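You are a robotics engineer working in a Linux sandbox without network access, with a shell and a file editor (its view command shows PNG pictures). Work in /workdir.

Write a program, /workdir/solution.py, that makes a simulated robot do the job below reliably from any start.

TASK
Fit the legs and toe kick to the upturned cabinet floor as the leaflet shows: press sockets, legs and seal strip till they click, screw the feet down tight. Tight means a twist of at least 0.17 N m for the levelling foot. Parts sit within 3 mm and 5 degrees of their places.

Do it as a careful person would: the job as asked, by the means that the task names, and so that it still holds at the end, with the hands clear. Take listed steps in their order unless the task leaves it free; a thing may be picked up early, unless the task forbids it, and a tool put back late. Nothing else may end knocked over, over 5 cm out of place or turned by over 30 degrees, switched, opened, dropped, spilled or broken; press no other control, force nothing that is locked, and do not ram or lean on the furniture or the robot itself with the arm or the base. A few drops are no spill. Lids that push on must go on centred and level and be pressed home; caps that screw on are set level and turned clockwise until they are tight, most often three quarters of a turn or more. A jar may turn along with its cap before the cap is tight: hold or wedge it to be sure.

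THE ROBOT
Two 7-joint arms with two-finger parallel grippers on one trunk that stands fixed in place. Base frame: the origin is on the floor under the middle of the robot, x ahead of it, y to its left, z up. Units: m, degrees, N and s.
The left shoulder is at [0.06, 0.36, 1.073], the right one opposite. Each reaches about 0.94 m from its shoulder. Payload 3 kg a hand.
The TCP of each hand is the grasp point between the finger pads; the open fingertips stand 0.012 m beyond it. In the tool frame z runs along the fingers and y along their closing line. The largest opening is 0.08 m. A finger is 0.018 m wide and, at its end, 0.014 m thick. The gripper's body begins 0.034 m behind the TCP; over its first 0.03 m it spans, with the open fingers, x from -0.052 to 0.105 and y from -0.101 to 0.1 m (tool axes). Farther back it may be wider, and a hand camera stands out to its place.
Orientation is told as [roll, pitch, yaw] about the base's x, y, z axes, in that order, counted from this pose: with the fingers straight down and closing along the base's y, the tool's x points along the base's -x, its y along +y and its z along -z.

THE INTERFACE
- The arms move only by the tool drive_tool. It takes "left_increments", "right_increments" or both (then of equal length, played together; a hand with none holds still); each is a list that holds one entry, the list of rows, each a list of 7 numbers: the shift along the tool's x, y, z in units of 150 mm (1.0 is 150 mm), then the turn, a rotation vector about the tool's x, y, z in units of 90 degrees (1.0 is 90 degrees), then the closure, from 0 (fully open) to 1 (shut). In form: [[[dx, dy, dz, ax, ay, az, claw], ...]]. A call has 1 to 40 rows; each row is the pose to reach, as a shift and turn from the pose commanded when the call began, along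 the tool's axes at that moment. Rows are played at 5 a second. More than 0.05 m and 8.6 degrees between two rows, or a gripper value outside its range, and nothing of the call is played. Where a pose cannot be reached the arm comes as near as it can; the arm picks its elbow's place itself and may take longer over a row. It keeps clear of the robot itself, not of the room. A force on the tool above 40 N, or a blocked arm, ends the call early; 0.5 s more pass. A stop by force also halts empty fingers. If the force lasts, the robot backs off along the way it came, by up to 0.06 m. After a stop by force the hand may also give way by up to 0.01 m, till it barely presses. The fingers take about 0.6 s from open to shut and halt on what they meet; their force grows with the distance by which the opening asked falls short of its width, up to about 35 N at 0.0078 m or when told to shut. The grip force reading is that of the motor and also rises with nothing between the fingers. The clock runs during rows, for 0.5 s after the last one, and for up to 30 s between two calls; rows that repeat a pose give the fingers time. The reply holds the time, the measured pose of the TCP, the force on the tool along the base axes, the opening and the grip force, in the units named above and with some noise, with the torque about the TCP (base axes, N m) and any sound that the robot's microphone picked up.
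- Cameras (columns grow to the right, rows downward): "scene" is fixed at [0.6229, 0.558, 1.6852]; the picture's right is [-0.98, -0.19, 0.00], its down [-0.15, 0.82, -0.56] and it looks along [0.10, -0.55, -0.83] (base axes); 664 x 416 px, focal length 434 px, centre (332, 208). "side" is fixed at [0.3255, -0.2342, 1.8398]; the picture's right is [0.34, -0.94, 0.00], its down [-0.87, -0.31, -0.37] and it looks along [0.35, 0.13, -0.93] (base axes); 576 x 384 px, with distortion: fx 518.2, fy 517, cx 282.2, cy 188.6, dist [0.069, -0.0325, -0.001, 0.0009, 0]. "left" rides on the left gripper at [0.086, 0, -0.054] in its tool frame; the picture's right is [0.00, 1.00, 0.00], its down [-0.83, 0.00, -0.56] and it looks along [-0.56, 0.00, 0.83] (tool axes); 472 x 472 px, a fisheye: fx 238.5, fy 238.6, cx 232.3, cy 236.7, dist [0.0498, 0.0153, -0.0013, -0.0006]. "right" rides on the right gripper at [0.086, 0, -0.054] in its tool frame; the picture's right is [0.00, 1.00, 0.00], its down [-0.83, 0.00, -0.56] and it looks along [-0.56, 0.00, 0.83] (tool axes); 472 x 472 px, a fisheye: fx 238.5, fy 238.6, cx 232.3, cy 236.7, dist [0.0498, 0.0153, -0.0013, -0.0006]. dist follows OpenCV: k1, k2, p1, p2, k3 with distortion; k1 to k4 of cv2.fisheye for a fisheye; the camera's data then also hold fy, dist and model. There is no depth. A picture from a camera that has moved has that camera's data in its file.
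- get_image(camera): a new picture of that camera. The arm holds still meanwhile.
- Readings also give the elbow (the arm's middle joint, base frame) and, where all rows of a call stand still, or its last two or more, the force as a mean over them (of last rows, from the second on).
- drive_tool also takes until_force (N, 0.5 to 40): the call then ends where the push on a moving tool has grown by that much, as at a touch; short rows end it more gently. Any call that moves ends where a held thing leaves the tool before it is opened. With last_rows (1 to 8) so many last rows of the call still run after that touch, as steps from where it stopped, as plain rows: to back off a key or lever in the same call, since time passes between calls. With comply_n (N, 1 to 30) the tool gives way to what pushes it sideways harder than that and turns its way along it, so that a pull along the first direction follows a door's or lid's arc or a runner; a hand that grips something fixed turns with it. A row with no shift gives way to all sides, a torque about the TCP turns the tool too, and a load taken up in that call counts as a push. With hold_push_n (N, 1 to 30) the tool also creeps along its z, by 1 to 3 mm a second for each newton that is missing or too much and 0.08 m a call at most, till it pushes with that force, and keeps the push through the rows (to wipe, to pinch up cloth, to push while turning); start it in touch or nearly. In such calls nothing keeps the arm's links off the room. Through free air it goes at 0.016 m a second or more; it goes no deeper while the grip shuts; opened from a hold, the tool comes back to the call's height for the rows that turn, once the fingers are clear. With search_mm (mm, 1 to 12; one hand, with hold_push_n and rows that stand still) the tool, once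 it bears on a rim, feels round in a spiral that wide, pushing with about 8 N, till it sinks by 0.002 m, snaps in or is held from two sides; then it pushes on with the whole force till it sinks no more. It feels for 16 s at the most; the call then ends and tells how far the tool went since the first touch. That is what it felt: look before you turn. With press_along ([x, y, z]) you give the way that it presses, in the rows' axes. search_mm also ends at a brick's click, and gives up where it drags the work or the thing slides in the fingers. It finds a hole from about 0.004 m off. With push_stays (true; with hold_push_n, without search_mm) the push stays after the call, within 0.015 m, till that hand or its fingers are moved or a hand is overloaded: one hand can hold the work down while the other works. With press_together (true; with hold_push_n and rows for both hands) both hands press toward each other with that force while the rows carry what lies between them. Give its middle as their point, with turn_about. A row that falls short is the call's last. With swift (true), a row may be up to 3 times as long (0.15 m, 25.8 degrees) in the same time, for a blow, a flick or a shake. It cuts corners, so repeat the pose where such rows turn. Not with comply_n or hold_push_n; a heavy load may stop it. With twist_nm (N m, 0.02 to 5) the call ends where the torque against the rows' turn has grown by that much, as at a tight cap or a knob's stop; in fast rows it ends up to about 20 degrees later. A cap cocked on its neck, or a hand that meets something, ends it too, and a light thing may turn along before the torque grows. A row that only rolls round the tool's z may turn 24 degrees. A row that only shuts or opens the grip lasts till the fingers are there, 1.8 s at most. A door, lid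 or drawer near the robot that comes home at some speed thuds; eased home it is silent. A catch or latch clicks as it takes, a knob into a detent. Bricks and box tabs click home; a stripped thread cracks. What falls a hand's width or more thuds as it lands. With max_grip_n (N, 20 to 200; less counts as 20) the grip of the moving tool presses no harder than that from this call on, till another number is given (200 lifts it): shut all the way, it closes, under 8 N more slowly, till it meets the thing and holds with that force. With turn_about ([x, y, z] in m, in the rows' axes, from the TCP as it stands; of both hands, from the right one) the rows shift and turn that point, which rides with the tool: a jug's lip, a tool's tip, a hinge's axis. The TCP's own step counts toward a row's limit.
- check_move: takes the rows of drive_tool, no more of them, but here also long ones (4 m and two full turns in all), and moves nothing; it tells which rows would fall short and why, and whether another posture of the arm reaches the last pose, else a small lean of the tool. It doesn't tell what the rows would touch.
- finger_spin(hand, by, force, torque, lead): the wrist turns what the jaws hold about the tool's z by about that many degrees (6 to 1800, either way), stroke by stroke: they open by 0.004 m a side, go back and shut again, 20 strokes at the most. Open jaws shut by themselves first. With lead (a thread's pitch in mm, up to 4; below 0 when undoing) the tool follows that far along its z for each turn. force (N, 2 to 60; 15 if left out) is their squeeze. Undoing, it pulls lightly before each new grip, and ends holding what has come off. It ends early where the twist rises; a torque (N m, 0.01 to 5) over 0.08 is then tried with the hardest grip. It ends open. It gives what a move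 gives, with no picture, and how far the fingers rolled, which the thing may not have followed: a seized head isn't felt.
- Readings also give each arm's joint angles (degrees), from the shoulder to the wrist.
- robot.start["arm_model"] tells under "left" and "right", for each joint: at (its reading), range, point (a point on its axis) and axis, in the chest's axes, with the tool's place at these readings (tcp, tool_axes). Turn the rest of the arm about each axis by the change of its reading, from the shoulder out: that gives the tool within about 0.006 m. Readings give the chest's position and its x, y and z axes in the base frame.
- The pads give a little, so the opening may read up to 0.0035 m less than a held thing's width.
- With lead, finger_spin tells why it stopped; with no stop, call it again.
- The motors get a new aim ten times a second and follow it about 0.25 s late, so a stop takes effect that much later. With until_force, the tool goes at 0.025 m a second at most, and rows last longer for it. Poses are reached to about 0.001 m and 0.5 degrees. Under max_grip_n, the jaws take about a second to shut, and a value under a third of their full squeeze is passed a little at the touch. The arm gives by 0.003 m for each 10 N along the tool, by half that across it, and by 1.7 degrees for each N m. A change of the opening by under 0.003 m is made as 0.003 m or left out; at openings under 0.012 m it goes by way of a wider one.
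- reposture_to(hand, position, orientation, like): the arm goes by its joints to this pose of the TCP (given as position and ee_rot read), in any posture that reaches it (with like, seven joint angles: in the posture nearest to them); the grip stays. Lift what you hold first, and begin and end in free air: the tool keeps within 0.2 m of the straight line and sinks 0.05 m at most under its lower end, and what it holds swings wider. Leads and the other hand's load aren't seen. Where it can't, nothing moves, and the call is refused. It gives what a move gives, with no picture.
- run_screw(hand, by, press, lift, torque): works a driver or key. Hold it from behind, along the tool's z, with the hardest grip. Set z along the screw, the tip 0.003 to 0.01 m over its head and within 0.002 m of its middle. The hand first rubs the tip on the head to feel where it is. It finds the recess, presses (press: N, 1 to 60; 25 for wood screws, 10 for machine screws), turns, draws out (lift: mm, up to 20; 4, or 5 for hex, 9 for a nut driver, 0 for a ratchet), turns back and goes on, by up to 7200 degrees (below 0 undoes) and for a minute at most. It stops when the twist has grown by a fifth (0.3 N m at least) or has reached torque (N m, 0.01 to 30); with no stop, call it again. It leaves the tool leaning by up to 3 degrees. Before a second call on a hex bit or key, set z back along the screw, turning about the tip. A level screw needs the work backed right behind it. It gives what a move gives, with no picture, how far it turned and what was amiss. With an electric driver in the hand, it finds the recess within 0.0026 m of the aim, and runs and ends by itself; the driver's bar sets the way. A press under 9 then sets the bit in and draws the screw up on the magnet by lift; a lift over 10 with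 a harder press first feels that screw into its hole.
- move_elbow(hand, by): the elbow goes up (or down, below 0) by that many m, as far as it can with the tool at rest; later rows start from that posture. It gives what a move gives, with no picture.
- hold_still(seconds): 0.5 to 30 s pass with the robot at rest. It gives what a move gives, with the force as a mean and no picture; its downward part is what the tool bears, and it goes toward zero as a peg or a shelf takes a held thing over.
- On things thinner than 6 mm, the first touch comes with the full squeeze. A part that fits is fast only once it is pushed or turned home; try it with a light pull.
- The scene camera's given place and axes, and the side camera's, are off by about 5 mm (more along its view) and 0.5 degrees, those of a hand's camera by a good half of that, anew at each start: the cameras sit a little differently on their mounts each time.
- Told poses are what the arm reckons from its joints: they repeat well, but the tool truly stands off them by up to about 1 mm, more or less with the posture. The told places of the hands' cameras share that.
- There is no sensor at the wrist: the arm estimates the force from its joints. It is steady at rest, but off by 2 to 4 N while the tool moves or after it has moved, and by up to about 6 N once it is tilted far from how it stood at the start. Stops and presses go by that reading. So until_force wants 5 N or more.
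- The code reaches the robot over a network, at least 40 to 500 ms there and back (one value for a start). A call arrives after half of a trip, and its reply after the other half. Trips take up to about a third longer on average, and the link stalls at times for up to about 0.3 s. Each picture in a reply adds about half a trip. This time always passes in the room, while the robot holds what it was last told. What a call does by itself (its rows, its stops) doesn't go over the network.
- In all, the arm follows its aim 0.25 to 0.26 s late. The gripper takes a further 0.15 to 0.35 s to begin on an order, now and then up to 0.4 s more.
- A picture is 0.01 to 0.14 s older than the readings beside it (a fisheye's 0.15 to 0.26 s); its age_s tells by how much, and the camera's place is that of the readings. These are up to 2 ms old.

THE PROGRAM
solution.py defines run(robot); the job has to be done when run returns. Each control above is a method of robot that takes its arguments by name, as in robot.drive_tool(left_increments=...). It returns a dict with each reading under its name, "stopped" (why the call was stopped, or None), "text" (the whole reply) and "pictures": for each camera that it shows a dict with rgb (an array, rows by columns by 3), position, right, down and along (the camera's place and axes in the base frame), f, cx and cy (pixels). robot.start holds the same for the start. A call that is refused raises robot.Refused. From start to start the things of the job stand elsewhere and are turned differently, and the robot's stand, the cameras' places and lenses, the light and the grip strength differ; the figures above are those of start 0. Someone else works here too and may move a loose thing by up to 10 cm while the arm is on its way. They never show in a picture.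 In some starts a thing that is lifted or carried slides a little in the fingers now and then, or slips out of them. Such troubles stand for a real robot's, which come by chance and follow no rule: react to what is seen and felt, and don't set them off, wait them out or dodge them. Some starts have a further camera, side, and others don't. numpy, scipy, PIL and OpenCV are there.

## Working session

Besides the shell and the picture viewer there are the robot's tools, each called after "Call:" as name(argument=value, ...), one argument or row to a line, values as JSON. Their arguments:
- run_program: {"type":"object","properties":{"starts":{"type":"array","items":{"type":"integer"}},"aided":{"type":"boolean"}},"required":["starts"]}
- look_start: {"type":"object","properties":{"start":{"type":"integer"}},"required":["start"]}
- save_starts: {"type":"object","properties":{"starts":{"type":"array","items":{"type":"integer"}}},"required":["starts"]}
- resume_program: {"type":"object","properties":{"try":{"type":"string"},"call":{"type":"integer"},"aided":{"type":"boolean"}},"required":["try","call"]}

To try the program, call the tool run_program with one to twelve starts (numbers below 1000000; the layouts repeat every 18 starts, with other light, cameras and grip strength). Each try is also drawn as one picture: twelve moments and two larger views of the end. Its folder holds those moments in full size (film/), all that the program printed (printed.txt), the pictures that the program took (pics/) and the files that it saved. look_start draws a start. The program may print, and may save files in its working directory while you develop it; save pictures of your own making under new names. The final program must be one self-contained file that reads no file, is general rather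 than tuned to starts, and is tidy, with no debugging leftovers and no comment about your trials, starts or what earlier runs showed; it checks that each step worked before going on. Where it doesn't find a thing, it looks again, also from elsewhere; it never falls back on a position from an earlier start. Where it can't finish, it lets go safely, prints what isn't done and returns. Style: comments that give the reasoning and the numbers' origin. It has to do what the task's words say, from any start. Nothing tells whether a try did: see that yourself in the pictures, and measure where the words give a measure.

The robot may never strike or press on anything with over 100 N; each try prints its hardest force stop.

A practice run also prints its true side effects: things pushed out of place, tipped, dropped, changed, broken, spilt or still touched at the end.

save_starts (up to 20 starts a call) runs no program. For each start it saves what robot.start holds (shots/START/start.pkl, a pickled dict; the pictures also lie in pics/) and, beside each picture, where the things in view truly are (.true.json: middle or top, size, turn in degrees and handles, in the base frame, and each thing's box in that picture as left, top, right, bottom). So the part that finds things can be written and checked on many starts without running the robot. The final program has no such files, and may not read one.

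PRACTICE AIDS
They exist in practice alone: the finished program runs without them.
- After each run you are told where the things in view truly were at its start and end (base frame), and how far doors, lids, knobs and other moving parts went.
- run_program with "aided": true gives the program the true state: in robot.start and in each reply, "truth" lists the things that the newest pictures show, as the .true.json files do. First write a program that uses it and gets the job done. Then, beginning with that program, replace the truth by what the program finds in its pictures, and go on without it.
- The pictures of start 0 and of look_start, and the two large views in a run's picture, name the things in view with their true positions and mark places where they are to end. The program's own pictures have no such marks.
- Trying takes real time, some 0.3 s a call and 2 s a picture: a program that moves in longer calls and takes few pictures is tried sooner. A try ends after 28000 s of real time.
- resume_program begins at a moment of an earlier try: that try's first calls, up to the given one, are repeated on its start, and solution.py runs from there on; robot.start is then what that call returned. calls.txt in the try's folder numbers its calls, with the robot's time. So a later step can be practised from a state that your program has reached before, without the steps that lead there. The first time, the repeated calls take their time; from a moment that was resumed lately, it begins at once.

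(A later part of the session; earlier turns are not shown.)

View /workdir/v/a.png

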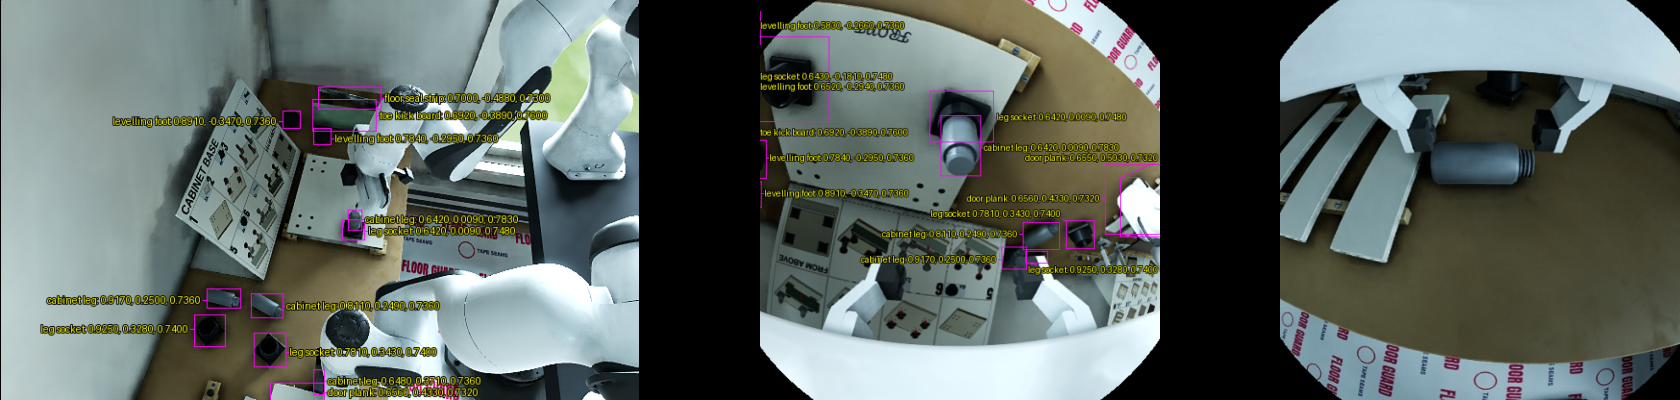

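```bash
cd /workdir; ls; ls dev runs; cat dev/base1.py; cat dev/cam0.py; cat dev/e7.py; cat dev/mont.py
```

```text
dev
pics
runs
shots
solution.py
start0
summ.py
v
dev:
base0.py
base1.py
cal.py
cam0.py
corr0_l.npy
corr0_r.npy
e1.py
e2.py
e3.py
e4.py
e5.py
e6.py
e7.py
geo.py
mont.py
src

runs:
002_start2
003_start2
004_start0
005_start0
005_start15
005_start16
005_start30
005_start5
005_start8
006_start0
007_start0
008_start0
009_start0
import numpy as np, cv2, pickle
from scipy.spatial.transform import Rotation as Rot
DOWN = np.diag([-1.0, 1.0, -1.0]); UP=np.array([0,0,1.0])
def turn(axis, deg): return Rot.from_rotvec(np.asarray(axis,float)*np.radians(deg)).as_matrix()
def tool(yaw, pitch=0.0, roll=0.0): return Rot.from_euler('xyz',[roll,pitch,yaw],degrees=True).as_matrix()@DOWN
def wrap(a,period=360.0): return (a+period/2)%period-period/2
def swing_twist(R):
    axis=np.cross(-UP,R[:,2]); s=np.linalg.norm(axis)
    swing=axis/max(s,1e-9)*np.arctan2(s,-R[2,2])
    M=Rot.from_rotvec(-swing).as_matrix()@R@DOWN
    return swing,np.degrees(np.arctan2(M[1,0],M[0,0]))
CAM=np.array([0.086,0,-0.054])
class Arm:
    def __init__(s, robot, hand, world):
        s.robot, s.hand, s.w = robot, hand, world
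        s.side=1 if hand=='left' else -1
        s.shoulder=np.array([0.06,0.36*s.side,1.073])
        s.claw = min(1,max(0,1-s.get('opening')/0.08))
    def get(s,k): return s.w['last'][s.hand+'_'+k]
    @property
    def p(s): return np.array(s.get('position'))
    @property
    def R(s): return tool(*s.get('ee_rot')[::-1])
    def az(s,p): return np.degrees(np.arctan2(p[1]-s.shoulder[1],p[0]-s.shoulder[0]))
    def unwrap(s,p,yaw):
        mid=s.az(p)-45*s.side
        return mid+wrap(yaw-mid)
    def path(s,pts,step=0.04,astep=7.5):
        p,R=s.p,s.R; out=[]
        for q,Q in pts:
            q=np.array(q,float)
            (s0,y0),(s1,y1)=swing_twist(R),swing_twist(Q)
            y0,y1=s.unwrap(p,y0),s.unwrap(q,y1)
            ang=np.hypot(np.degrees(np.linalg.norm(s1-s0)),y1-y0)*1.1
            n=max(1,int(np.ceil(max(np.linalg.norm(q-p)/step,ang/astep))))
            for t in np.arange(1,n+1)/n:
                out.append((p+(q-p)*t,Rot.from_rotvec(s0+(s1-s0)*t).as_matrix()@tool(y0+(y1-y0)*t)))
            p,R=q,Q
        return out
    def rows(s,poses):
        p0,R0=s.p,s.R
        return [[float(x) for x in (*(R0.T@(p-p0)/0.15),*(Rot.from_matrix(R0.T@R).as_rotvec()/(np.pi/2)),s.claw)] for p,R in poses]
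    def play(s, rows, **kw):
        r=s.robot.drive_tool(**{s.hand+'_increments':[rows]},**kw)
        s.w['last']=r
        return r
    def go(s,pts,step=0.04,astep=7.5,rest=1,**kw):
        poses=s.path(pts,step,astep); poses+=[poses[-1]]*rest
        while poses:
            rows=s.rows(poses[:40])
            n=next((i for i,r in enumerate(rows) if np.linalg.norm(r[3:6])>1.85),len(rows))
            r=s.play(rows[:n],**kw); poses=poses[n:]
            if r['stopped']: break
        return r
    def move(s,p,R=None,**kw): return s.go([(p,s.R if R is None else R)],**kw)
    def grip(s,opening,n=1,**kw):
        s.claw=float(1-opening/0.08)
        return s.play([[0,0,0,0,0,0,s.claw]]*n,**kw)
    def look(s,name=None):
        r=s.robot.get_image(camera=s.hand)
        pic=r['pictures'][s.hand]
        if name: pickle.dump((pic,s.p,s.R,s.get('opening'),r.get('truth')),open(name+'.pkl','wb'))
        s.truth=r.get('truth')
        return pic
    def show(s,tag=''):
        r=s.w['last']
        print(tag,s.hand,r['time_s'],s.p,s.get('ee_rot'),'F',s.get('force'),'T',s.get('wrist_torque'),'o',s.get('opening'),s.get('finger_force'),'STOP '+r['stopped'] if r['stopped'] else '',{k:v for k,v in r.items() if not k.startswith(('left','right','chest','time','text','stopped','pictures','truth'))} or '')
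    def reach(s,p,R):
        b=p-0.207*R[:,2]-s.shoulder; h=b@R[:,2]
        return np.hypot(np.linalg.norm(b-h*R[:,2])-0.088,h)
def tx(r): 
    print('   |',' / '.join(l for l in r['text'].split('\n') if not l.startswith(('left_','right_','chest','time_s')) and 'joints allow' not in l))
def still(A,n): return [[0,0,0,0,0,0,A.claw]]*n
def down(A): return [float(x) for x in A.R.T@[0,0,-1]]
import numpy as np, cv2, pickle, json, glob
from scipy.spatial.transform import Rotation as Rot
from scipy.optimize import least_squares
class View:
    def __init__(s,pic,corr=np.zeros(6)):
        s.pic=pic; s.rgb=pic['rgb']
        R=np.array([pic['right'],pic['down'],pic['along']],float).T
        u,_,vt=np.linalg.svd(R); s.R0=u@vt; s.p0=np.array(pic['position'],float)
        s.f=np.array([pic['f'],pic.get('fy',pic['f'])]); s.c=np.array([pic['cx'],pic['cy']]); s.k=np.array(pic.get('dist',[0]*4))
        s.set(corr)
    def set(s,corr):
        s.p=s.p0+s.R0@corr[:3]; s.R=s.R0@Rot.from_rotvec(corr[3:6]).as_matrix()
    def project(s,P):
        q=(np.asarray(P)-s.p)@s.R
        r=np.hypot(q[...,0],q[...,1])+1e-12; t=np.arctan2(r,q[...,2]); t2=t*t
        td=t*(1+t2*(s.k[0]+t2*(s.k[1]+t2*(s.k[2]+t2*s.k[3]))))
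        return q[...,:2]*(td/r)[...,None]*s.f+s.c
    def rays(s,uv):
        m=(np.asarray(uv,float)-s.c)/s.f; td=np.linalg.norm(m,axis=-1)+1e-12; t=td.copy()
        for _ in range(8):
            t2=t*t; t=td/(1+t2*(s.k[0]+t2*(s.k[1]+t2*(s.k[2]+t2*s.k[3]))))
        d=np.concatenate([m*(np.sin(t)/td)[...,None],np.cos(t)[...,None]],-1)
        return d@s.R.T
    def onz(s,uv,z):
        d=s.rays(uv); return s.p+d*((z-s.p[2])/d[...,2])[...,None]
    def top(s,x0,x1,y0,y1,z,res):
        X,Y=np.meshgrid(np.arange(x0,x1,res),np.arange(y0,y1,res),indexing='ij')
        uv=s.project(np.stack([X,Y,np.full_like(X,z)],-1)).astype(np.float32)
        return cv2.remap(s.rgb,uv[...,0],uv[...,1],cv2.INTER_CUBIC)
def loadpng(f):
    pic=json.load(open(f[:-4]+'.json')); pic['rgb']=cv2.imread(f)[...,::-1].copy(); return pic
def holes(v,z=0.738):
    res=0.0005; x0,y0=0.55,-0.25
    g=v.top(x0,0.85,y0,0.08,z,res).astype(np.float32).mean(2)
    bg=cv2.morphologyEx(cv2.GaussianBlur(g,(0,0),1.5),cv2.MORPH_CLOSE,cv2.getStructuringElement(cv2.MORPH_ELLIPSE,(33,33)))
    d=1-g/(bg+1)
    n,lab,st,ce=cv2.connectedComponentsWithStats((d>0.4).astype(np.uint8))
    out=[]
    for i in range(1,n):
        if 130<st[i,4]<330 and 12<=st[i,2]<=22 and 12<=st[i,3]<=22:
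            m=cv2.dilate((lab==i).astype(np.uint8),np.ones((5,5)))>0
            w=np.clip((d-0.2)/0.4,0,1)*m
            I,J=np.nonzero(w); ww=w[I,J]
            out.append([x0+res*(I@ww)/ww.sum(),y0+res*(J@ww)/ww.sum(),z,2*res*np.sqrt(ww.sum()/np.pi)])
    return np.array(out)
def plane(v,O,U,W,ur,wr,res,grid=0.01,gamma=0.6):
    """picture of the plane O+u*U+w*W with a labelled grid; u to the right, w upward"""
    u=np.arange(ur[0],ur[1],res); w=np.arange(wr[1],wr[0],-res)
    P=np.array(O)+u[None,:,None]*np.array(U)+w[:,None,None]*np.array(W)
    uv=v.project(P).astype(np.float32)
    im=cv2.remap(v.rgb,uv[...,0],uv[...,1],cv2.INTER_CUBIC)[...,::-1]
    im=(255*(im/255.)**gamma).astype(np.uint8).copy(); ov=im.copy()
    for a in np.arange(np.ceil(ur[0]/grid),ur[1]/grid)*grid:
        x=int(round((a-ur[0])/res)); cv2.line(ov,(x,0),(x,im.shape[0]),(0,255,255),1); cv2.putText(im,f'{a*1000:.0f}',(x-8,12),0,0.35,(0,0,255),1); cv2.putText(ov,f'{a*1000:.0f}',(x-8,12),0,0.35,(0,0,255),1)
    for a in np.arange(np.ceil(wr[0]/grid),wr[1]/grid)*grid:
        y=int(round((wr[1]-a)/res)); cv2.line(ov,(0,y),(im.shape[1],y),(0,255,255),1); cv2.putText(im,f'{a*1000:.0f}',(0,y+4),0,0.35,(0,0,255),1); cv2.putText(ov,f'{a*1000:.0f}',(0,y+4),0,0.35,(0,0,255),1)
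    return cv2.addWeighted(im,0.75,ov,0.25,0)
def run(robot):
    w={'last':robot.start}
    L=Arm(robot,'left',w); Rr=Arm(robot,'right',w)
    L.grip(0.06); L.move(L.p+[0,0,0.1]); L.move([0.68,0.28,0.9],tool(0)); L.look()
    T=[t for t in L.truth if t['name']=='cabinet leg' and t['tilt']>45 and t['centre'][0]<0.75][0]; print(T)
    for c,y,t in ((T['centre'],T['yaw'],[0.6435,-0.1825,0.738]),):
        a=np.array([np.cos(np.radians(y)),np.sin(np.radians(y)),0]); g=np.array(c)-0.021*a; t=np.array(t)
        L.grip(0.055)
        L.go([(g+[0,0,0.15],tool(y)),(g+[0,0,0.05],tool(y))]); L.look(); print([t for t in L.truth if t['name']=='cabinet leg'])
        L.move(g+[0,0,0.002],step=0.01); L.grip(0,2); L.show('grip')
        if L.get('opening')<0.02: return
        H=np.array([0.60,-0.02,0.93]); a=np.array([0,-0.707,0.707])
        Rr.move(H+a*0.12,tool(90,-60))
        L.go([(g+[0,0,0.12],L.R),(H+[0,0.1,0],tool(-90,-45)),(H,tool(-90,-45))])
        Rr.move(H+a*0.036+[0,0,0],step=0.01)
        Rr.grip(0,2)
        L.grip(0.06); L.go([(H-L.R[:,2]*0.06,L.R),([0.6,0.25,0.98],tool(-30))])
        Rr.move(t+[0,0,0.11],tool(20,-15))
        Rr.move(t+[0,0,0.087])
        r=Rr.play(still(Rr,10),hold_push_n=30,press_along=down(Rr),search_mm=4); Rr.show('p30'); tx(r)
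        Rr.grip(0.06); Rr.move(t+[0,0,0.17])
    # toe kick
    g=np.array([0.692,-0.389+0.025-0.0015,0.80])
    Rr.grip(0.04); Rr.go([(g+[0,0,0.12],tool(0)),(g+[0,0,0.03],tool(0))]); Rr.look()
    Rr.move(g+[0,0,-0.015],step=0.01); Rr.grip(0,2); Rr.show('grip')
    Rr.move(g+[0,0,0.095],step=0.02); Rr.show('lift'); Rr.look()
    t=np.array([0.643-0.038,-0.0875,0.738+0.065])
    Rr.move(t+[0,0,0.09],tool(90.5),step=0.025,astep=5); Rr.look(); print(Rr.get('joint angles'))
    Rr.move(t+[0,0,0.042],step=0.01); Rr.look(); Rr.show('over')
    for i in range(12):
        r=Rr.play([[0,0,0.004/0.15,0,0,0,Rr.claw]]); Rr.show(f'd{i}')
        if Rr.get('force')[2]>12: break
    Rr.look()
    r=Rr.play(still(Rr,10),hold_push_n=15); Rr.show('p15')
    Rr.look()
    Rr.grip(0.035); Rr.move(t+[0,0,0.1]); Rr.look()
import cv2,numpy as np,sys,glob,os
# usage: mont.py out dir scale cols [idx...]
out,d,sc,cols=sys.argv[1],sys.argv[2],float(sys.argv[3]),int(sys.argv[4])
fs=sorted(f for f in glob.glob(d+'/pics/*.png') if not os.path.basename(f).startswith('000'))
idx=[]
for a in sys.argv[5:]:
    if ':' in a:
        x,y=a.split(':'); idx+=list(range(len(fs)))[int(x) if x else None:int(y) if y else None]
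    else: idx.append(int(a))
ims=[]
for i in idx or range(len(fs)):
    im=cv2.imread(fs[i])
    if 'left' in fs[i][-10:] or 'right' in fs[i][-10:]: im=cv2.rotate(im,cv2.ROTATE_180)
    else: im=cv2.resize(im,(472,472))
    g=float(os.environ.get('G',1))
    im=(255*(im/255.)**g).astype(np.uint8)
    im=cv2.resize(im,None,fx=sc,fy=sc,interpolation=cv2.INTER_CUBIC if sc>1 else cv2.INTER_AREA)
    cv2.putText(im,f'{i} '+os.path.basename(fs[i])[:-4],(5,18),0,0.55,(0,0,255),2)
    ims.append(im)
while len(ims)%cols: ims.append(ims[0]*0)
cv2.imwrite(out,np.vstack([np.hstack(ims[i:i+cols]) for i in range(0,len(ims),cols)]))
print(len(fs))
```

View /workdir/start0/pics/000_scene.png

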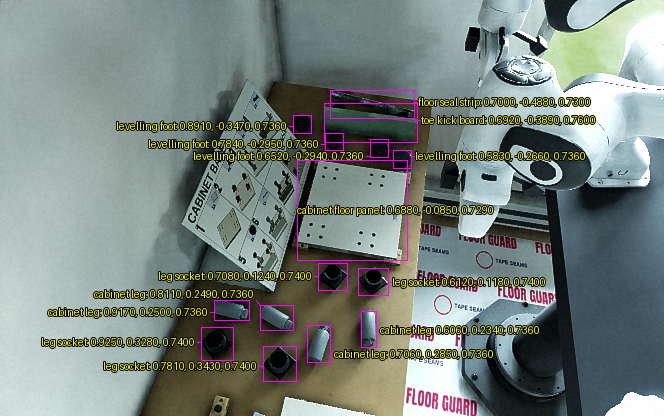

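```bash
cd /workdir; cat dev/e6.py; cat summ.py; python3 -c "
import json,glob
for f in sorted(glob.glob('shots/0/pics/*scene*.true.json')+glob.glob('shots/0/*scene*.true.json')):
    print(f); print(open(f).read()[:4000])
"; ls runs/009_start0 runs/009_start0/pics; cat runs/009_start0/printed.txt | cut -c1-1500
```

```text
def run(robot):
    w={'last':robot.start}
    L=Arm(robot,'left',w); Rr=Arm(robot,'right',w)
    Rr.move([0.45,-0.4,1.05],tool(0))
    for s,y,t,direct in (([0.612,0.118,0.72],137-180,[0.644,0.0095,0.738],1),([0.708,0.124,0.72],65-90,[0.66,-0.085,0.738],0)):
        s=np.array(s); t=np.array(t)
        L.grip(0.06)
        L.go([(s+[0,0,0.15],tool(y)),(s+[0,0,0.07],tool(y))])
        L.move(s+[0,0,0.031],step=0.01)
        L.grip(0.0,2)
        L.go([(s+[0,0,0.09],L.R),(t+[0,0,0.072],tool(0))],step=0.02)
        L.move(t+[0,0,0.036])
        if direct:
            L.move(t+[0,0,0.015],until_force=6); L.show('touch')
            L.play(still(L,10),hold_push_n=30); L.show('p30')
        else:
            L.move(t+[0,0,0.028],until_force=5); L.show('touch')
        L.grip(0.06); L.move(t+[0,0,0.12])
    L.move([0.6,0.25,0.95])
    Rr.grip(0.06); Rr.go([(t+[0,0.0-0.0017,0.12],tool(0,-15)),(t+[0,-0.0017,0.06],tool(0,-15))]); Rr.look()
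    Rr.move(t+[0,-0.0017,0.033],step=0.01); Rr.grip(0,2); Rr.show('grip')
    t=np.array([0.6445,-0.1825,0.738])
    Rr.go([(Rr.p+[0,0,0.015],Rr.R),(t+[0,0,0.048],Rr.R)]); Rr.move(t+[0,0,0.038]); Rr.look()
    Rr.move(t+[0,0,0.015],until_force=6); Rr.show('touch')
    Rr.play(still(Rr,10),hold_push_n=30,press_along=down(Rr)); Rr.show('p30')
    Rr.grip(0.06); Rr.move(t+[0,0,0.15])
    for c,y,t in (([0.606,0.234,0.736],99,[0.6445,0.008,0.738]),([0.706,0.285,0.736],-97,[0.6445,-0.1825,0.738])):
        a=np.array([np.cos(np.radians(y)),np.sin(np.radians(y)),0]); g=np.array(c)-0.021*a; t=np.array(t)
        L.grip(0.055)
        L.go([(g+[0,0,0.15],tool(y)),(g+[0,0,0.05],tool(y))])
        L.move(g+[0,0,0.002],step=0.01); L.grip(0,2); L.show('grip'); print(L.get('joint angles'))
        H=np.array([0.60,-0.02,0.93]); a=np.array([0,-0.707,0.707])
        Rr.move(H+a*0.12,tool(90,-60)); print(Rr.get('joint angles'))
        L.go([(g+[0,0,0.12],L.R),(H+[0,0.1,0],tool(-90,-45)),(H,tool(-90,-45))]); L.show('present'); print(L.get('joint angles'))
        L.look();Rr.look()
        Rr.move(H+a*0.036+[0,0,0],step=0.01); Rr.show('meet');print(Rr.get('joint angles'),Rr.get('elbow'),L.get('elbow'))
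        Rr.look(); robot.get_image(camera='scene')
        Rr.grip(0,2); Rr.show('grip'); L.show()
        L.grip(0.06); L.go([(H-L.R[:,2]*0.06,L.R),([0.6,0.25,0.98],tool(-30))])
        Rr.show('alone')
        Rr.move(t+[0,0,0.11],tool(20,-15)); Rr.look()
        Rr.move(t+[0,0,0.087]); Rr.look()
        Rr.move(t+[0,0,0.05],until_force=6); Rr.show('touch')
        r=Rr.play(still(Rr,10),hold_push_n=30,press_along=down(Rr),search_mm=4); Rr.show('p30'); tx(r)
        Rr.look()
        Rr.grip(0.06); Rr.move(t+[0,0,0.17])
import json,pickle,glob
for s in range(18):
    st=pickle.load(open(f'shots/{s}/start.pkl','rb'))
    print('==',s,st['left_position'],st['right_position'],st['chest position'],list(st['pictures']), st['pictures']['scene']['position'], st['pictures']['scene']['rgb'].shape, st['pictures']['scene']['f'])
    th={}
    for f in glob.glob(f'shots/{s}/pics/*.true.json'):
        for t in json.load(open(f))['things']:
            th[(t['name'],tuple(t['centre']))]=t
    for k in sorted(th):
        t=th[k]; print('   ',t['name'],t['centre'],t['size'],t['yaw'],t['tilt'], {a:b for a,b in t.items() if a not in('name','centre','size','yaw','tilt','foot_top_z','box')} or '')
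shots/0/pics/000_scene.true.json
{"time_s": 0.0, "things": [{"name": "toe kick board", "centre": [0.692, -0.389, 0.76], "size": [0.268, 0.066, 0.08], "yaw": 180.0, "tilt": 0, "foot_top_z": [0.72, 0.8], "box": [324, 103, 417, 142]}, {"name": "leg socket", "centre": [0.612, 0.118, 0.74], "size": [0.052, 0.052, 0.04], "yaw": 137.0, "tilt": 0, "foot_top_z": [0.72, 0.76], "box": [358, 268, 388, 295]}, {"name": "leg socket", "centre": [0.781, 0.343, 0.74], "size": [0.052, 0.052, 0.04], "yaw": -28.0, "tilt": 0, "foot_top_z": [0.72, 0.76], "box": [263, 346, 296, 381]}, {"name": "leg socket", "centre": [0.708, 0.124, 0.74], "size": [0.052, 0.052, 0.04], "yaw": 65.0, "tilt": 0, "foot_top_z": [0.72, 0.76], "box": [318, 263, 347, 290]}, {"name": "leg socket", "centre": [0.925, 0.328, 0.74], "size": [0.052, 0.052, 0.04], "yaw": -129.0, "tilt": 0, "foot_top_z": [0.72, 0.76], "box": [201, 327, 233, 360]}, {"name": "cabinet leg", "centre": [0.706, 0.285, 0.736], "size": [0.032, 0.032, 0.074], "yaw": -97.0, "tilt": 90, "foot_top_z": [0.72, 0.752], "box": [307, 325, 330, 362]}, {"name": "cabinet leg", "centre": [0.811, 0.249, 0.736], "size": [0.032, 0.032, 0.074], "yaw": 162.0, "tilt": 90, "foot_top_z": [0.72, 0.752], "box": [260, 305, 293, 330]}, {"name": "cabinet leg", "centre": [0.917, 0.25, 0.736], "size": [0.032, 0.032, 0.074], "yaw": 176.0, "tilt": 90, "foot_top_z": [0.72, 0.752], "box": [214, 300, 249, 320]}, {"name": "cabinet leg", "centre": [0.606, 0.234, 0.736], "size": [0.032, 0.032, 0.074], "yaw": 99.0, "tilt": 90, "foot_top_z": [0.72, 0.752], "box": [361, 311, 376, 347]}, {"name": "levelling foot", "centre": [0.583, -0.266, 0.736], "size": [0.051, 0.051, 0.032], "yaw": -176.0, "tilt": 0, "foot_top_z": [0.72, 0.752], "box": [393, 150, 411, 168]}, {"name": "levelling foot", "centre":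 [0.652, -0.294, 0.736], "size": [0.051, 0.051, 0.032], "yaw": -93.0, "tilt": 0, "foot_top_z": [0.72, 0.752], "box": [370, 139, 388, 157]}, {"name": "levelling foot", "centre": [0.784, -0.295, 0.736], "size": [0.051, 0.051, 0.032], "yaw": 34.0, "tilt": 0, "foot_top_z": [0.72, 0.752], "box": [325, 133, 343, 150]}, {"name": "levelling foot", "centre": [0.891, -0.347, 0.736], "size": [0.051, 0.051, 0.032], "yaw": -23.0, "tilt": 0, "foot_top_z": [0.72, 0.752], "box": [293, 115, 311, 133]}, {"name": "floor seal strip", "centre": [0.7, -0.488, 0.73], "size": [0.268, 0.021, 0.021], "yaw": 171.0, "tilt": 0, "foot_top_z": [0.72, 0.741], "box": [330, 90, 414, 118]}, {"name": "cabinet floor panel", "centre": [0.688, -0.085, 0.729], "size": [0.268, 0.25, 0.018], "yaw": -90.0, "tilt": 0, "foot_top_z": [0.72, 0.738], "box": [297, 160, 407, 260]}]}
runs/009_start0:
calls.txt
film
film.png
pics
printed.txt
solution.py

runs/009_start0/pics:
089_left.json
089_left.png
093_left.json
093_left.png
{'name': 'cabinet leg', 'centre': [0.641, 0.354, 0.736], 'size': [0.032, 0.032, 0.074], 'yaw': 6.0, 'tilt': 90, 'foot_top_z': [0.717, 0.755]}
[{'name': 'cabinet leg', 'centre': [0.641, 0.354, 0.736], 'size': [0.032, 0.032, 0.074], 'yaw': 6.0, 'tilt': 90, 'foot_top_z': [0.717, 0.755]}, {'name': 'cabinet leg', 'centre': [0.811, 0.249, 0.736], 'size': [0.032, 0.032, 0.074], 'yaw': 162.0, 'tilt': 90, 'foot_top_z': [0.72, 0.752]}, {'name': 'cabinet leg', 'centre': [0.917, 0.25, 0.736], 'size': [0.032, 0.032, 0.074], 'yaw': 176.0, 'tilt': 90, 'foot_top_z': [0.72, 0.752]}, {'name': 'cabinet leg', 'centre': [0.642, 0.009, 0.783], 'size': [0.032, 0.032, 0.074], 'yaw': 20.0, 'tilt': 0, 'foot_top_z': [0.746, 0.82]}]
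grip left 124.5 [0.6199 0.3518 0.7379] [0.0, 0.0, 5.9] F [-1.0, -0.4, 0.4] T [-0.18, -0.18, 0.13] o 0.0 23.8  
```

```bash
cd /workdir; python3 summ.py 2>&1 | cut -c1-400 | head -150
```

```text
== 0 [0.4783, 0.0822, 1.0571] [0.4466, -0.2899, 1.061] [-0.0001, 0.0, 1.0731] ['scene', 'right', 'left', 'side'] [0.6229 0.558  1.6852] (416, 664, 3) 433.9
    cabinet floor panel [0.688, -0.085, 0.729] [0.268, 0.25, 0.018] -90.0 0 
    cabinet leg [0.606, 0.234, 0.736] [0.032, 0.032, 0.074] 99.0 90 
    cabinet leg [0.706, 0.285, 0.736] [0.032, 0.032, 0.074] -97.0 90 
    cabinet leg [0.811, 0.249, 0.736] [0.032, 0.032, 0.074] 162.0 90 
    cabinet leg [0.917, 0.25, 0.736] [0.032, 0.032, 0.074] 176.0 90 
    floor seal strip [0.7, -0.488, 0.73] [0.268, 0.021, 0.021] 171.0 0 
    leg socket [0.612, 0.118, 0.74] [0.052, 0.052, 0.04] 137.0 0 
    leg socket [0.708, 0.124, 0.74] [0.052, 0.052, 0.04] 65.0 0 
    leg socket [0.781, 0.343, 0.74] [0.052, 0.052, 0.04] -28.0 0 
    leg socket [0.925, 0.328, 0.74] [0.052, 0.052, 0.04] -129.0 0 
    levelling foot [0.583, -0.266, 0.736] [0.051, 0.051, 0.032] -176.0 0 
    levelling foot [0.652, -0.294, 0.736] [0.051, 0.051, 0.032] -93.0 0 
    levelling foot [0.784, -0.295, 0.736] [0.051, 0.051, 0.032] 34.0 0 
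    levelling foot [0.891, -0.347, 0.736] [0.051, 0.051, 0.032] -23.0 0 
    toe kick board [0.692, -0.389, 0.76] [0.268, 0.066, 0.08] 180.0 0 
== 1 [0.4918, 0.1488, 1.0655] [0.4565, -0.2481, 0.9694] [0.0, -0.0, 1.073] ['scene', 'right', 'left', 'side'] [0.0207 1.2966 1.7489] (416, 664, 3) 571.5
    cabinet floor panel [0.688, -0.085, 0.729] [0.268, 0.25, 0.018] -90.0 0 
    cabinet leg [0.671, 0.221, 0.736] [0.032, 0.032, 0.074] 48.0 90 
    cabinet leg [0.785, 0.236, 0.736] [0.032, 0.032, 0.074] 95.0 90 
    cabinet leg [0.811, 0.355, 0.736] [0.032, 0.032, 0.074] 75.0 90 
    cabinet leg [0.934, 0.252, 0.736] [0.032, 0.032, 0.074] 170.0 90 
    floor seal strip [0.68, -0.502, 0.73] [0.268, 0.021, 0.021] 0.0 0 
    leg socket [0.561, 0.198, 0.74] [0.052, 0.052, 0.04] 110.0 0 
    leg socket [0.568, 0.317, 0.74] [0.052, 0.052, 0.04] 157.0 0 
    leg socket [0.677, 0.357, 0.74] [0.052, 0.052, 0.04] -87.0 0 
    leg socket [0.768, 0.133, 0.74] [0.052, 0.052, 0.04] -166.0 0 
    levelling foot [0.571, -0.28, 0.736] [0.051, 0.051, 0.032] -108.0 0 
    levelling foot [0.656, -0.285, 0.736] [0.051, 0.051, 0.032] -73.0 0 
    levelling foot [0.742, -0.285, 0.736] [0.051, 0.051, 0.032] -110.0 0 
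    levelling foot [0.869, -0.288, 0.736] [0.051, 0.051, 0.032] -110.0 0 
    toe kick board [0.774, -0.394, 0.76] [0.268, 0.066, 0.08] -179.0 0 
== 2 [0.6157, 0.1269, 1.045] [0.4939, -0.2743, 0.9974] [0.0001, -0.0001, 1.0728] ['scene', 'right', 'left', 'side'] [0.2664 0.6836 1.4157] (416, 664, 3) 540.7
    cabinet floor panel [0.688, -0.085, 0.729] [0.268, 0.25, 0.018] -90.0 0 
    cabinet leg [0.606, 0.26, 0.736] [0.032, 0.032, 0.074] -91.0 90 
    cabinet leg [0.69, 0.129, 0.736] [0.032, 0.032, 0.074] 2.0 90 
    cabinet leg [0.805, 0.243, 0.736] [0.032, 0.032, 0.074] 19.0 90 
    cabinet leg [0.876, 0.356, 0.736] [0.032, 0.032, 0.074] -41.0 90 
    cabinet leg leaflet [0.93, -0.039, 0.853] [0.42, 0.193, 0.265] -90.0 0 
    floor seal strip [0.714, -0.489, 0.73] [0.268, 0.021, 0.021] 3.0 0 
    leg socket [0.575, 0.106, 0.74] [0.052, 0.052, 0.04] 58.0 0 
    leg socket [0.637, 0.349, 0.74] [0.052, 0.052, 0.04] 171.0 0 
    leg socket [0.686, 0.203, 0.74] [0.052, 0.052, 0.04] 111.0 0 
    leg socket [0.715, 0.319, 0.74] [0.052, 0.052, 0.04] 19.0 0 
    levelling foot [0.611, -0.287, 0.736] [0.051, 0.051, 0.032] 30.0 0 
    levelling foot [0.628, -0.395, 0.736] [0.051, 0.051, 0.032] -101.0 0 
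    levelling foot [0.721, -0.287, 0.736] [0.051, 0.051, 0.032] -70.0 0 
    levelling foot [0.827, -0.311, 0.736] [0.051, 0.051, 0.032] 26.0 0 
    toe kick board [0.835, -0.404, 0.76] [0.268, 0.066, 0.08] -3.0 0 
== 3 [0.6176, 0.1813, 0.9806] [0.5652, -0.3116, 1.0019] [-0.0001, 0.0001, 1.073] ['scene', 'right', 'left', 'side'] [0.9158 0.5931 1.653 ] (416, 664, 3) 373.5
    cabinet floor panel [0.688, -0.085, 0.729] [0.268, 0.25, 0.018] -90.0 0 
    cabinet leg [0.582, 0.3, 0.736] [0.032, 0.032, 0.074] -14.0 90 
    cabinet leg [0.598, 0.17, 0.736] [0.032, 0.032, 0.074] 71.0 90 
    cabinet leg [0.845, 0.251, 0.736] [0.032, 0.032, 0.074] -104.0 90 
    cabinet leg [0.931, 0.374, 0.736] [0.032, 0.032, 0.074] 160.0 90 
    door plank [0.655, 0.428, 0.732] [0.194, 0.044, 0.006] 0.0 0 
    floor seal strip [0.761, -0.484, 0.73] [0.268, 0.021, 0.021] -4.0 0 
    leg socket [0.687, 0.357, 0.74] [0.052, 0.052, 0.04] 13.0 0 
    leg socket [0.693, 0.123, 0.74] [0.052, 0.052, 0.04] 85.0 0 
    leg socket [0.731, 0.275, 0.74] [0.052, 0.052, 0.04] 33.0 0 
    leg socket [0.771, 0.124, 0.74] [0.052, 0.052, 0.04] 23.0 0 
    levelling foot [0.58, -0.274, 0.736] [0.051, 0.051, 0.032] 147.0 0 
    levelling foot [0.677, -0.289, 0.736] [0.051, 0.051, 0.032] -92.0 0 
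    levelling foot [0.768, -0.291, 0.736] [0.051, 0.051, 0.032] -77.0 0 
    levelling foot [0.896, -0.35, 0.736] [0.051, 0.051, 0.032] -98.0 0 
    toe kick board [0.684, -0.389, 0.76] [0.268, 0.066, 0.08] -176.0 0 
== 4 [0.5615, 0.2065, 1.0583] [0.4506, -0.3269, 1.0304] [0.0001, -0.0001, 1.0731] ['scene', 'right', 'left', 'side'] [0.1074 1.2657 1.8161] (416, 664, 3) 571.5
    cabinet leg [0.654, 0.209, 0.736] [0.032, 0.032, 0.074] -79.0 90 
    cabinet leg [0.731, 0.132, 0.736] [0.032, 0.032, 0.074] -48.0 90 
    cabinet leg [0.755, 0.226, 0.736] [0.032, 0.032, 0.074] -128.0 90 
    cabinet leg [0.873, 0.308, 0.736] [0.032, 0.032, 0.074] 26.0 90 
    door plank [0.655, 0.428, 0.732] [0.194, 0.044, 0.006] 0.0 0 
    floor seal strip [0.665, -0.491, 0.73] [0.268, 0.021, 0.021] 8.0 0 
    leg socket [0.57, 0.112, 0.74] [0.052, 0.052, 0.04] 34.0 0 
    leg socket [0.572, 0.306, 0.74] [0.052, 0.052, 0.04] 163.0 0 
    leg socket [0.579, 0.207, 0.74] [0.052, 0.052, 0.04] 27.0 0 
    leg socket [0.689, 0.338, 0.74] [0.052, 0.052, 0.04] 41.0 0 
    levelling foot [0.579, -0.321, 0.736] [0.051, 0.051, 0.032] 86.0 0 
    levelling foot [0.678, -0.322, 0.736] [0.051, 0.051, 0.032] -97.0 0 
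    levelling foot [0.765, -0.311, 0.736] [0.051, 0.051, 0.032] -94.0 0 
    levelling foot [0.94, -0.311, 0.736] [0.051, 0.051, 0.032] -102.0 0 
    toe kick board [0.694, -0.404, 0.76] [0.268, 0.066, 0.08] 178.0 0 
== 5 [0.4795, 0.0722, 1.0017] [0.5271, -0.3558, 0.9842] [-0.0002, 0.0, 1.0729] ['scene', 'right', 'left', 'side'] [0.1896 0.6284 1.9732] (416, 664, 3) 571.5
    cabinet floor panel [0.738, -0.135, 0.729] [0.268, 0.25, 0.018] -90.0 0 
    cabinet leg [0.58, 0.201, 0.736] [0.032, 0.032, 0.074] -133.0 90 
    cabinet leg [0.616, 0.061, 0.736] [0.032, 0.032, 0.074] -171.0 90 
    cabinet leg [0.774, 0.206, 0.736] [0.032, 0.032, 0.074] 171.0 90 
    cabinet leg [0.837, 0.081, 0.736] [0.032, 0.032, 0.074] 97.0 90 
    floor seal strip [0.747, -0.548, 0.73] [0.268, 0.021, 0.021] -1.0 0 
    leg socket [0.674, 0.196, 0.74] [0.052, 0.052, 0.04] -105.0 0 
    leg socket [0.688, 0.299, 0.74] [0.052, 0.052, 0.04] -173.0 0 
    leg socket [0.741, 0.1, 0.74] [0.052, 0.052, 0.04] 60.0 0 
    leg socket [0.91, 0.328, 0.74] [0.052, 0.052, 0.04] 113.0 0 
    levelling foot [0.721, -0.399, 0.736] [0.051, 0.051, 0.032] -67.0 0 
    levelling foot [0.735, -0.323, 0.736] [0.051, 0.051, 0.032] -87.0 0 
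    levelling foot [0.803, -0.37, 0.736] [0.051, 0.051, 0.032] -2.0 0 
    levelling foot [0.902, -0.366, 0.736] [0.051, 0.051, 0.032] -21.0 0 
    toe kick board [0.79, -0.484, 0.76] [0.268, 0.066, 0.08] 180.0 0 
== 6 [0.4962, 0.1502, 1.0612] [0.5655, -0.3115, 1.0468] [-0.0001, -0.0, 1.073] ['scene', 'right', 'left', 'side'] [0.5517 0.7089 1.9419] (416, 664, 3) 548.3
    cabinet floor panel [0.688, -0.085, 0.729] [0.268, 0.25, 0.018] -90.0 0 
    cabinet leg [0.628, 0.107, 0.736] [0.032, 0.032, 0.074] 12.0 90 
    cabinet leg [0.705, 0.252, 0.736] [0.032, 0.032, 0.074] -76.0 90 
    cabinet leg [0.749, 0.105, 0.736] [0.032, 0.032, 0.074] -24.0 90 
    cabinet leg [0.917, 0.258, 0.736] [0.032, 0.032, 0.074] -51.0 90 
    floor seal strip [0.664, -0.472, 0.73] [0.268, 0.021, 0.021] 179.0 0 
    leg socket [0.56, 0.312, 0.74] [0.052, 0.052, 0.04] -2.0 0 
    leg socket [0.725, 0.339, 0.74] [0.052, 0.052, 0.04] -105.0 0 
    leg socket [0.78, 0.206, 0.74] [0.052, 0.052, 0.04] -167.0 0 
    leg socket [0.809, 0.324, 0.74] [0.052, 0.052, 0.04] 104.0 0 
    levelling foot [0.579, -0.346, 0.736] [0.051, 0.051, 0.032] 168.0 0 
    levelling foot [0.659, -0.311, 0.736] [0.051, 0.051, 0.032] -97.0 0 
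    levelling foot [0.755, -0.277, 0.736] [0.051, 0.051, 0.032] -103.0 0 
    levelling foot [0.865, -0.289, 0.736] [0.051, 0.051, 0.032] -106.0 0 
    toe kick board [0.816, -0.399, 0.76] [0.268, 0.066, 0.08] -176.0 0 
== 7 [0.5747, 0.151, 0.9864] [0.5612, -0.4027, 0.9978] [-0.0, -0.0002, 1.0732] ['scene', 'right', 'left', 'side'] [0.2321 0.6866 1.9727] (416, 664, 3) 571.5
    cabinet floor panel [0.688, -0.085, 0.729] [0.268, 0.25, 0.018] -90.0 0 
    cabinet leg [0.559, 0.224, 0.736] [0.032, 0.032, 0.074] -3.0 90 
    cabinet leg [0.658, 0.185, 0.736] [0.032, 0.032, 0.074] -17.0 90 
    cabinet leg [0.727, 0.321, 0.736] [0.032, 0.032, 0.074] 83.0 90 
    cabinet leg [0.755, 0.205, 0.736] [0.032, 0.032, 0.074] -135.0 90 
    door plank [0.655, 0.428, 0.732] [0.194, 0.044, 0.006] 0.0 0 
    floor seal strip [0.66, -0.476, 0.73] [0.268, 0.021, 0.021] -176.0 0 
    leg socket [0.608, 0.094, 0.74] [0.052, 0.052, 0.04] 176.0 0 
    leg socket [0.651, 0.319, 0.74] [0.052, 0.052, 0.04] 153.0 0 
    leg socket [0.721, 0.099, 0.74] [0.052, 0.052, 0.04] -88.0 0 
    leg socket [0.862, 0.374, 0.74] [0.052, 0.052, 0.04] -59.0 0 
    levelling foot [0.537, -0.309, 0.736] [0.051, 0.051, 0.032] 40.0 0 
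    levelling foot [0.663, -0.292, 0.736] [0.051, 0.051, 0.032] -3.0 0 
    levelling foot [0.731, -0.271, 0.736] [0.051, 0.051, 0.032] 178.0 0 
    levelling foot [0.911, -0.276, 0.736] [0.051, 0.051, 0.032] -113.0 0 
    toe kick board [0.72, -0.403, 0.76] [0.268, 0.066, 0.08] 1.0 0 
== 8 [0.6338, 0.2202, 1.0288] [0.4546, -0.2493, 1.0566] [0.0001, -0.0001, 1.0731] ['scene', 'right', 'left', 'side'] [0.7967 1.207  2.0948] (416, 664, 3) 571.5
    cabinet leg [0.567, 0.161, 0.736] [0.032, 0.032, 0.074] 143.0 90 
    cabinet leg [0.59, 0.335, 0.736] [0.032, 0.032, 0.074] 153.0 90 
    cabinet leg [0.672, 0.167, 0.736] [0.032, 0.032, 0.074] -98.0 90 
    cabinet leg [0.93, 0.313, 0.736] [0.032, 0.032, 0.074] -72.0 90 
    door plank [0.655, 0.428, 0.732] [0.194, 0.044, 0.006] 0.0 0 
    door plank [0.655, 0.503, 0.732] [0.194, 0.044, 0.006] 0.0 0 
    floor seal strip [0.699, -0.484, 0.73] [0.268, 0.021, 0.021] 7.0 0 
    leg socket [0.55, 0.223, 0.74] [0.052, 0.052, 0.04] 177.0 0 
    leg socket [0.701, 0.274, 0.74] [0.052, 0.052, 0.04] -105.0 0 
    leg socket [0.785, 0.196, 0.74] [0.052, 0.052, 0.04] -160.0 0 
    leg socket [0.816, 0.348, 0.74] [0.052, 0.052, 0.04] -81.0 0 
    levelling foot [0.577, -0.301, 0.736] [0.051, 0.051, 0.032] 92.0 0 
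    levelling foot [0.671, -0.309, 0.736] [0.051, 0.051, 0.032] -104.0 0 
    levelling foot [0.76, -0.301, 0.736] [0.051, 0.051, 0.032] -112.0 0 
    levelling foot [0.862, -0.305, 0.736] [0.051, 0.051, 0.032] 176.0 0 
    toe kick board [0.68, -0.393, 0.76] [0.268, 0.066, 0.08] -178.0 0 
== 9 [0.6222, 0.1268, 1.0541] [0.5594, -0.3156, 1.0152] [-0.0001, 0.0001, 1.073] ['scene', 'right', 'left', 'side'] [0.1794 0.6328 1.4399] (416, 664, 3) 515.7
    cabinet floor panel [0.688, -0.085, 0.729] [0.268, 0.25, 0.018] -90.0 0 
```

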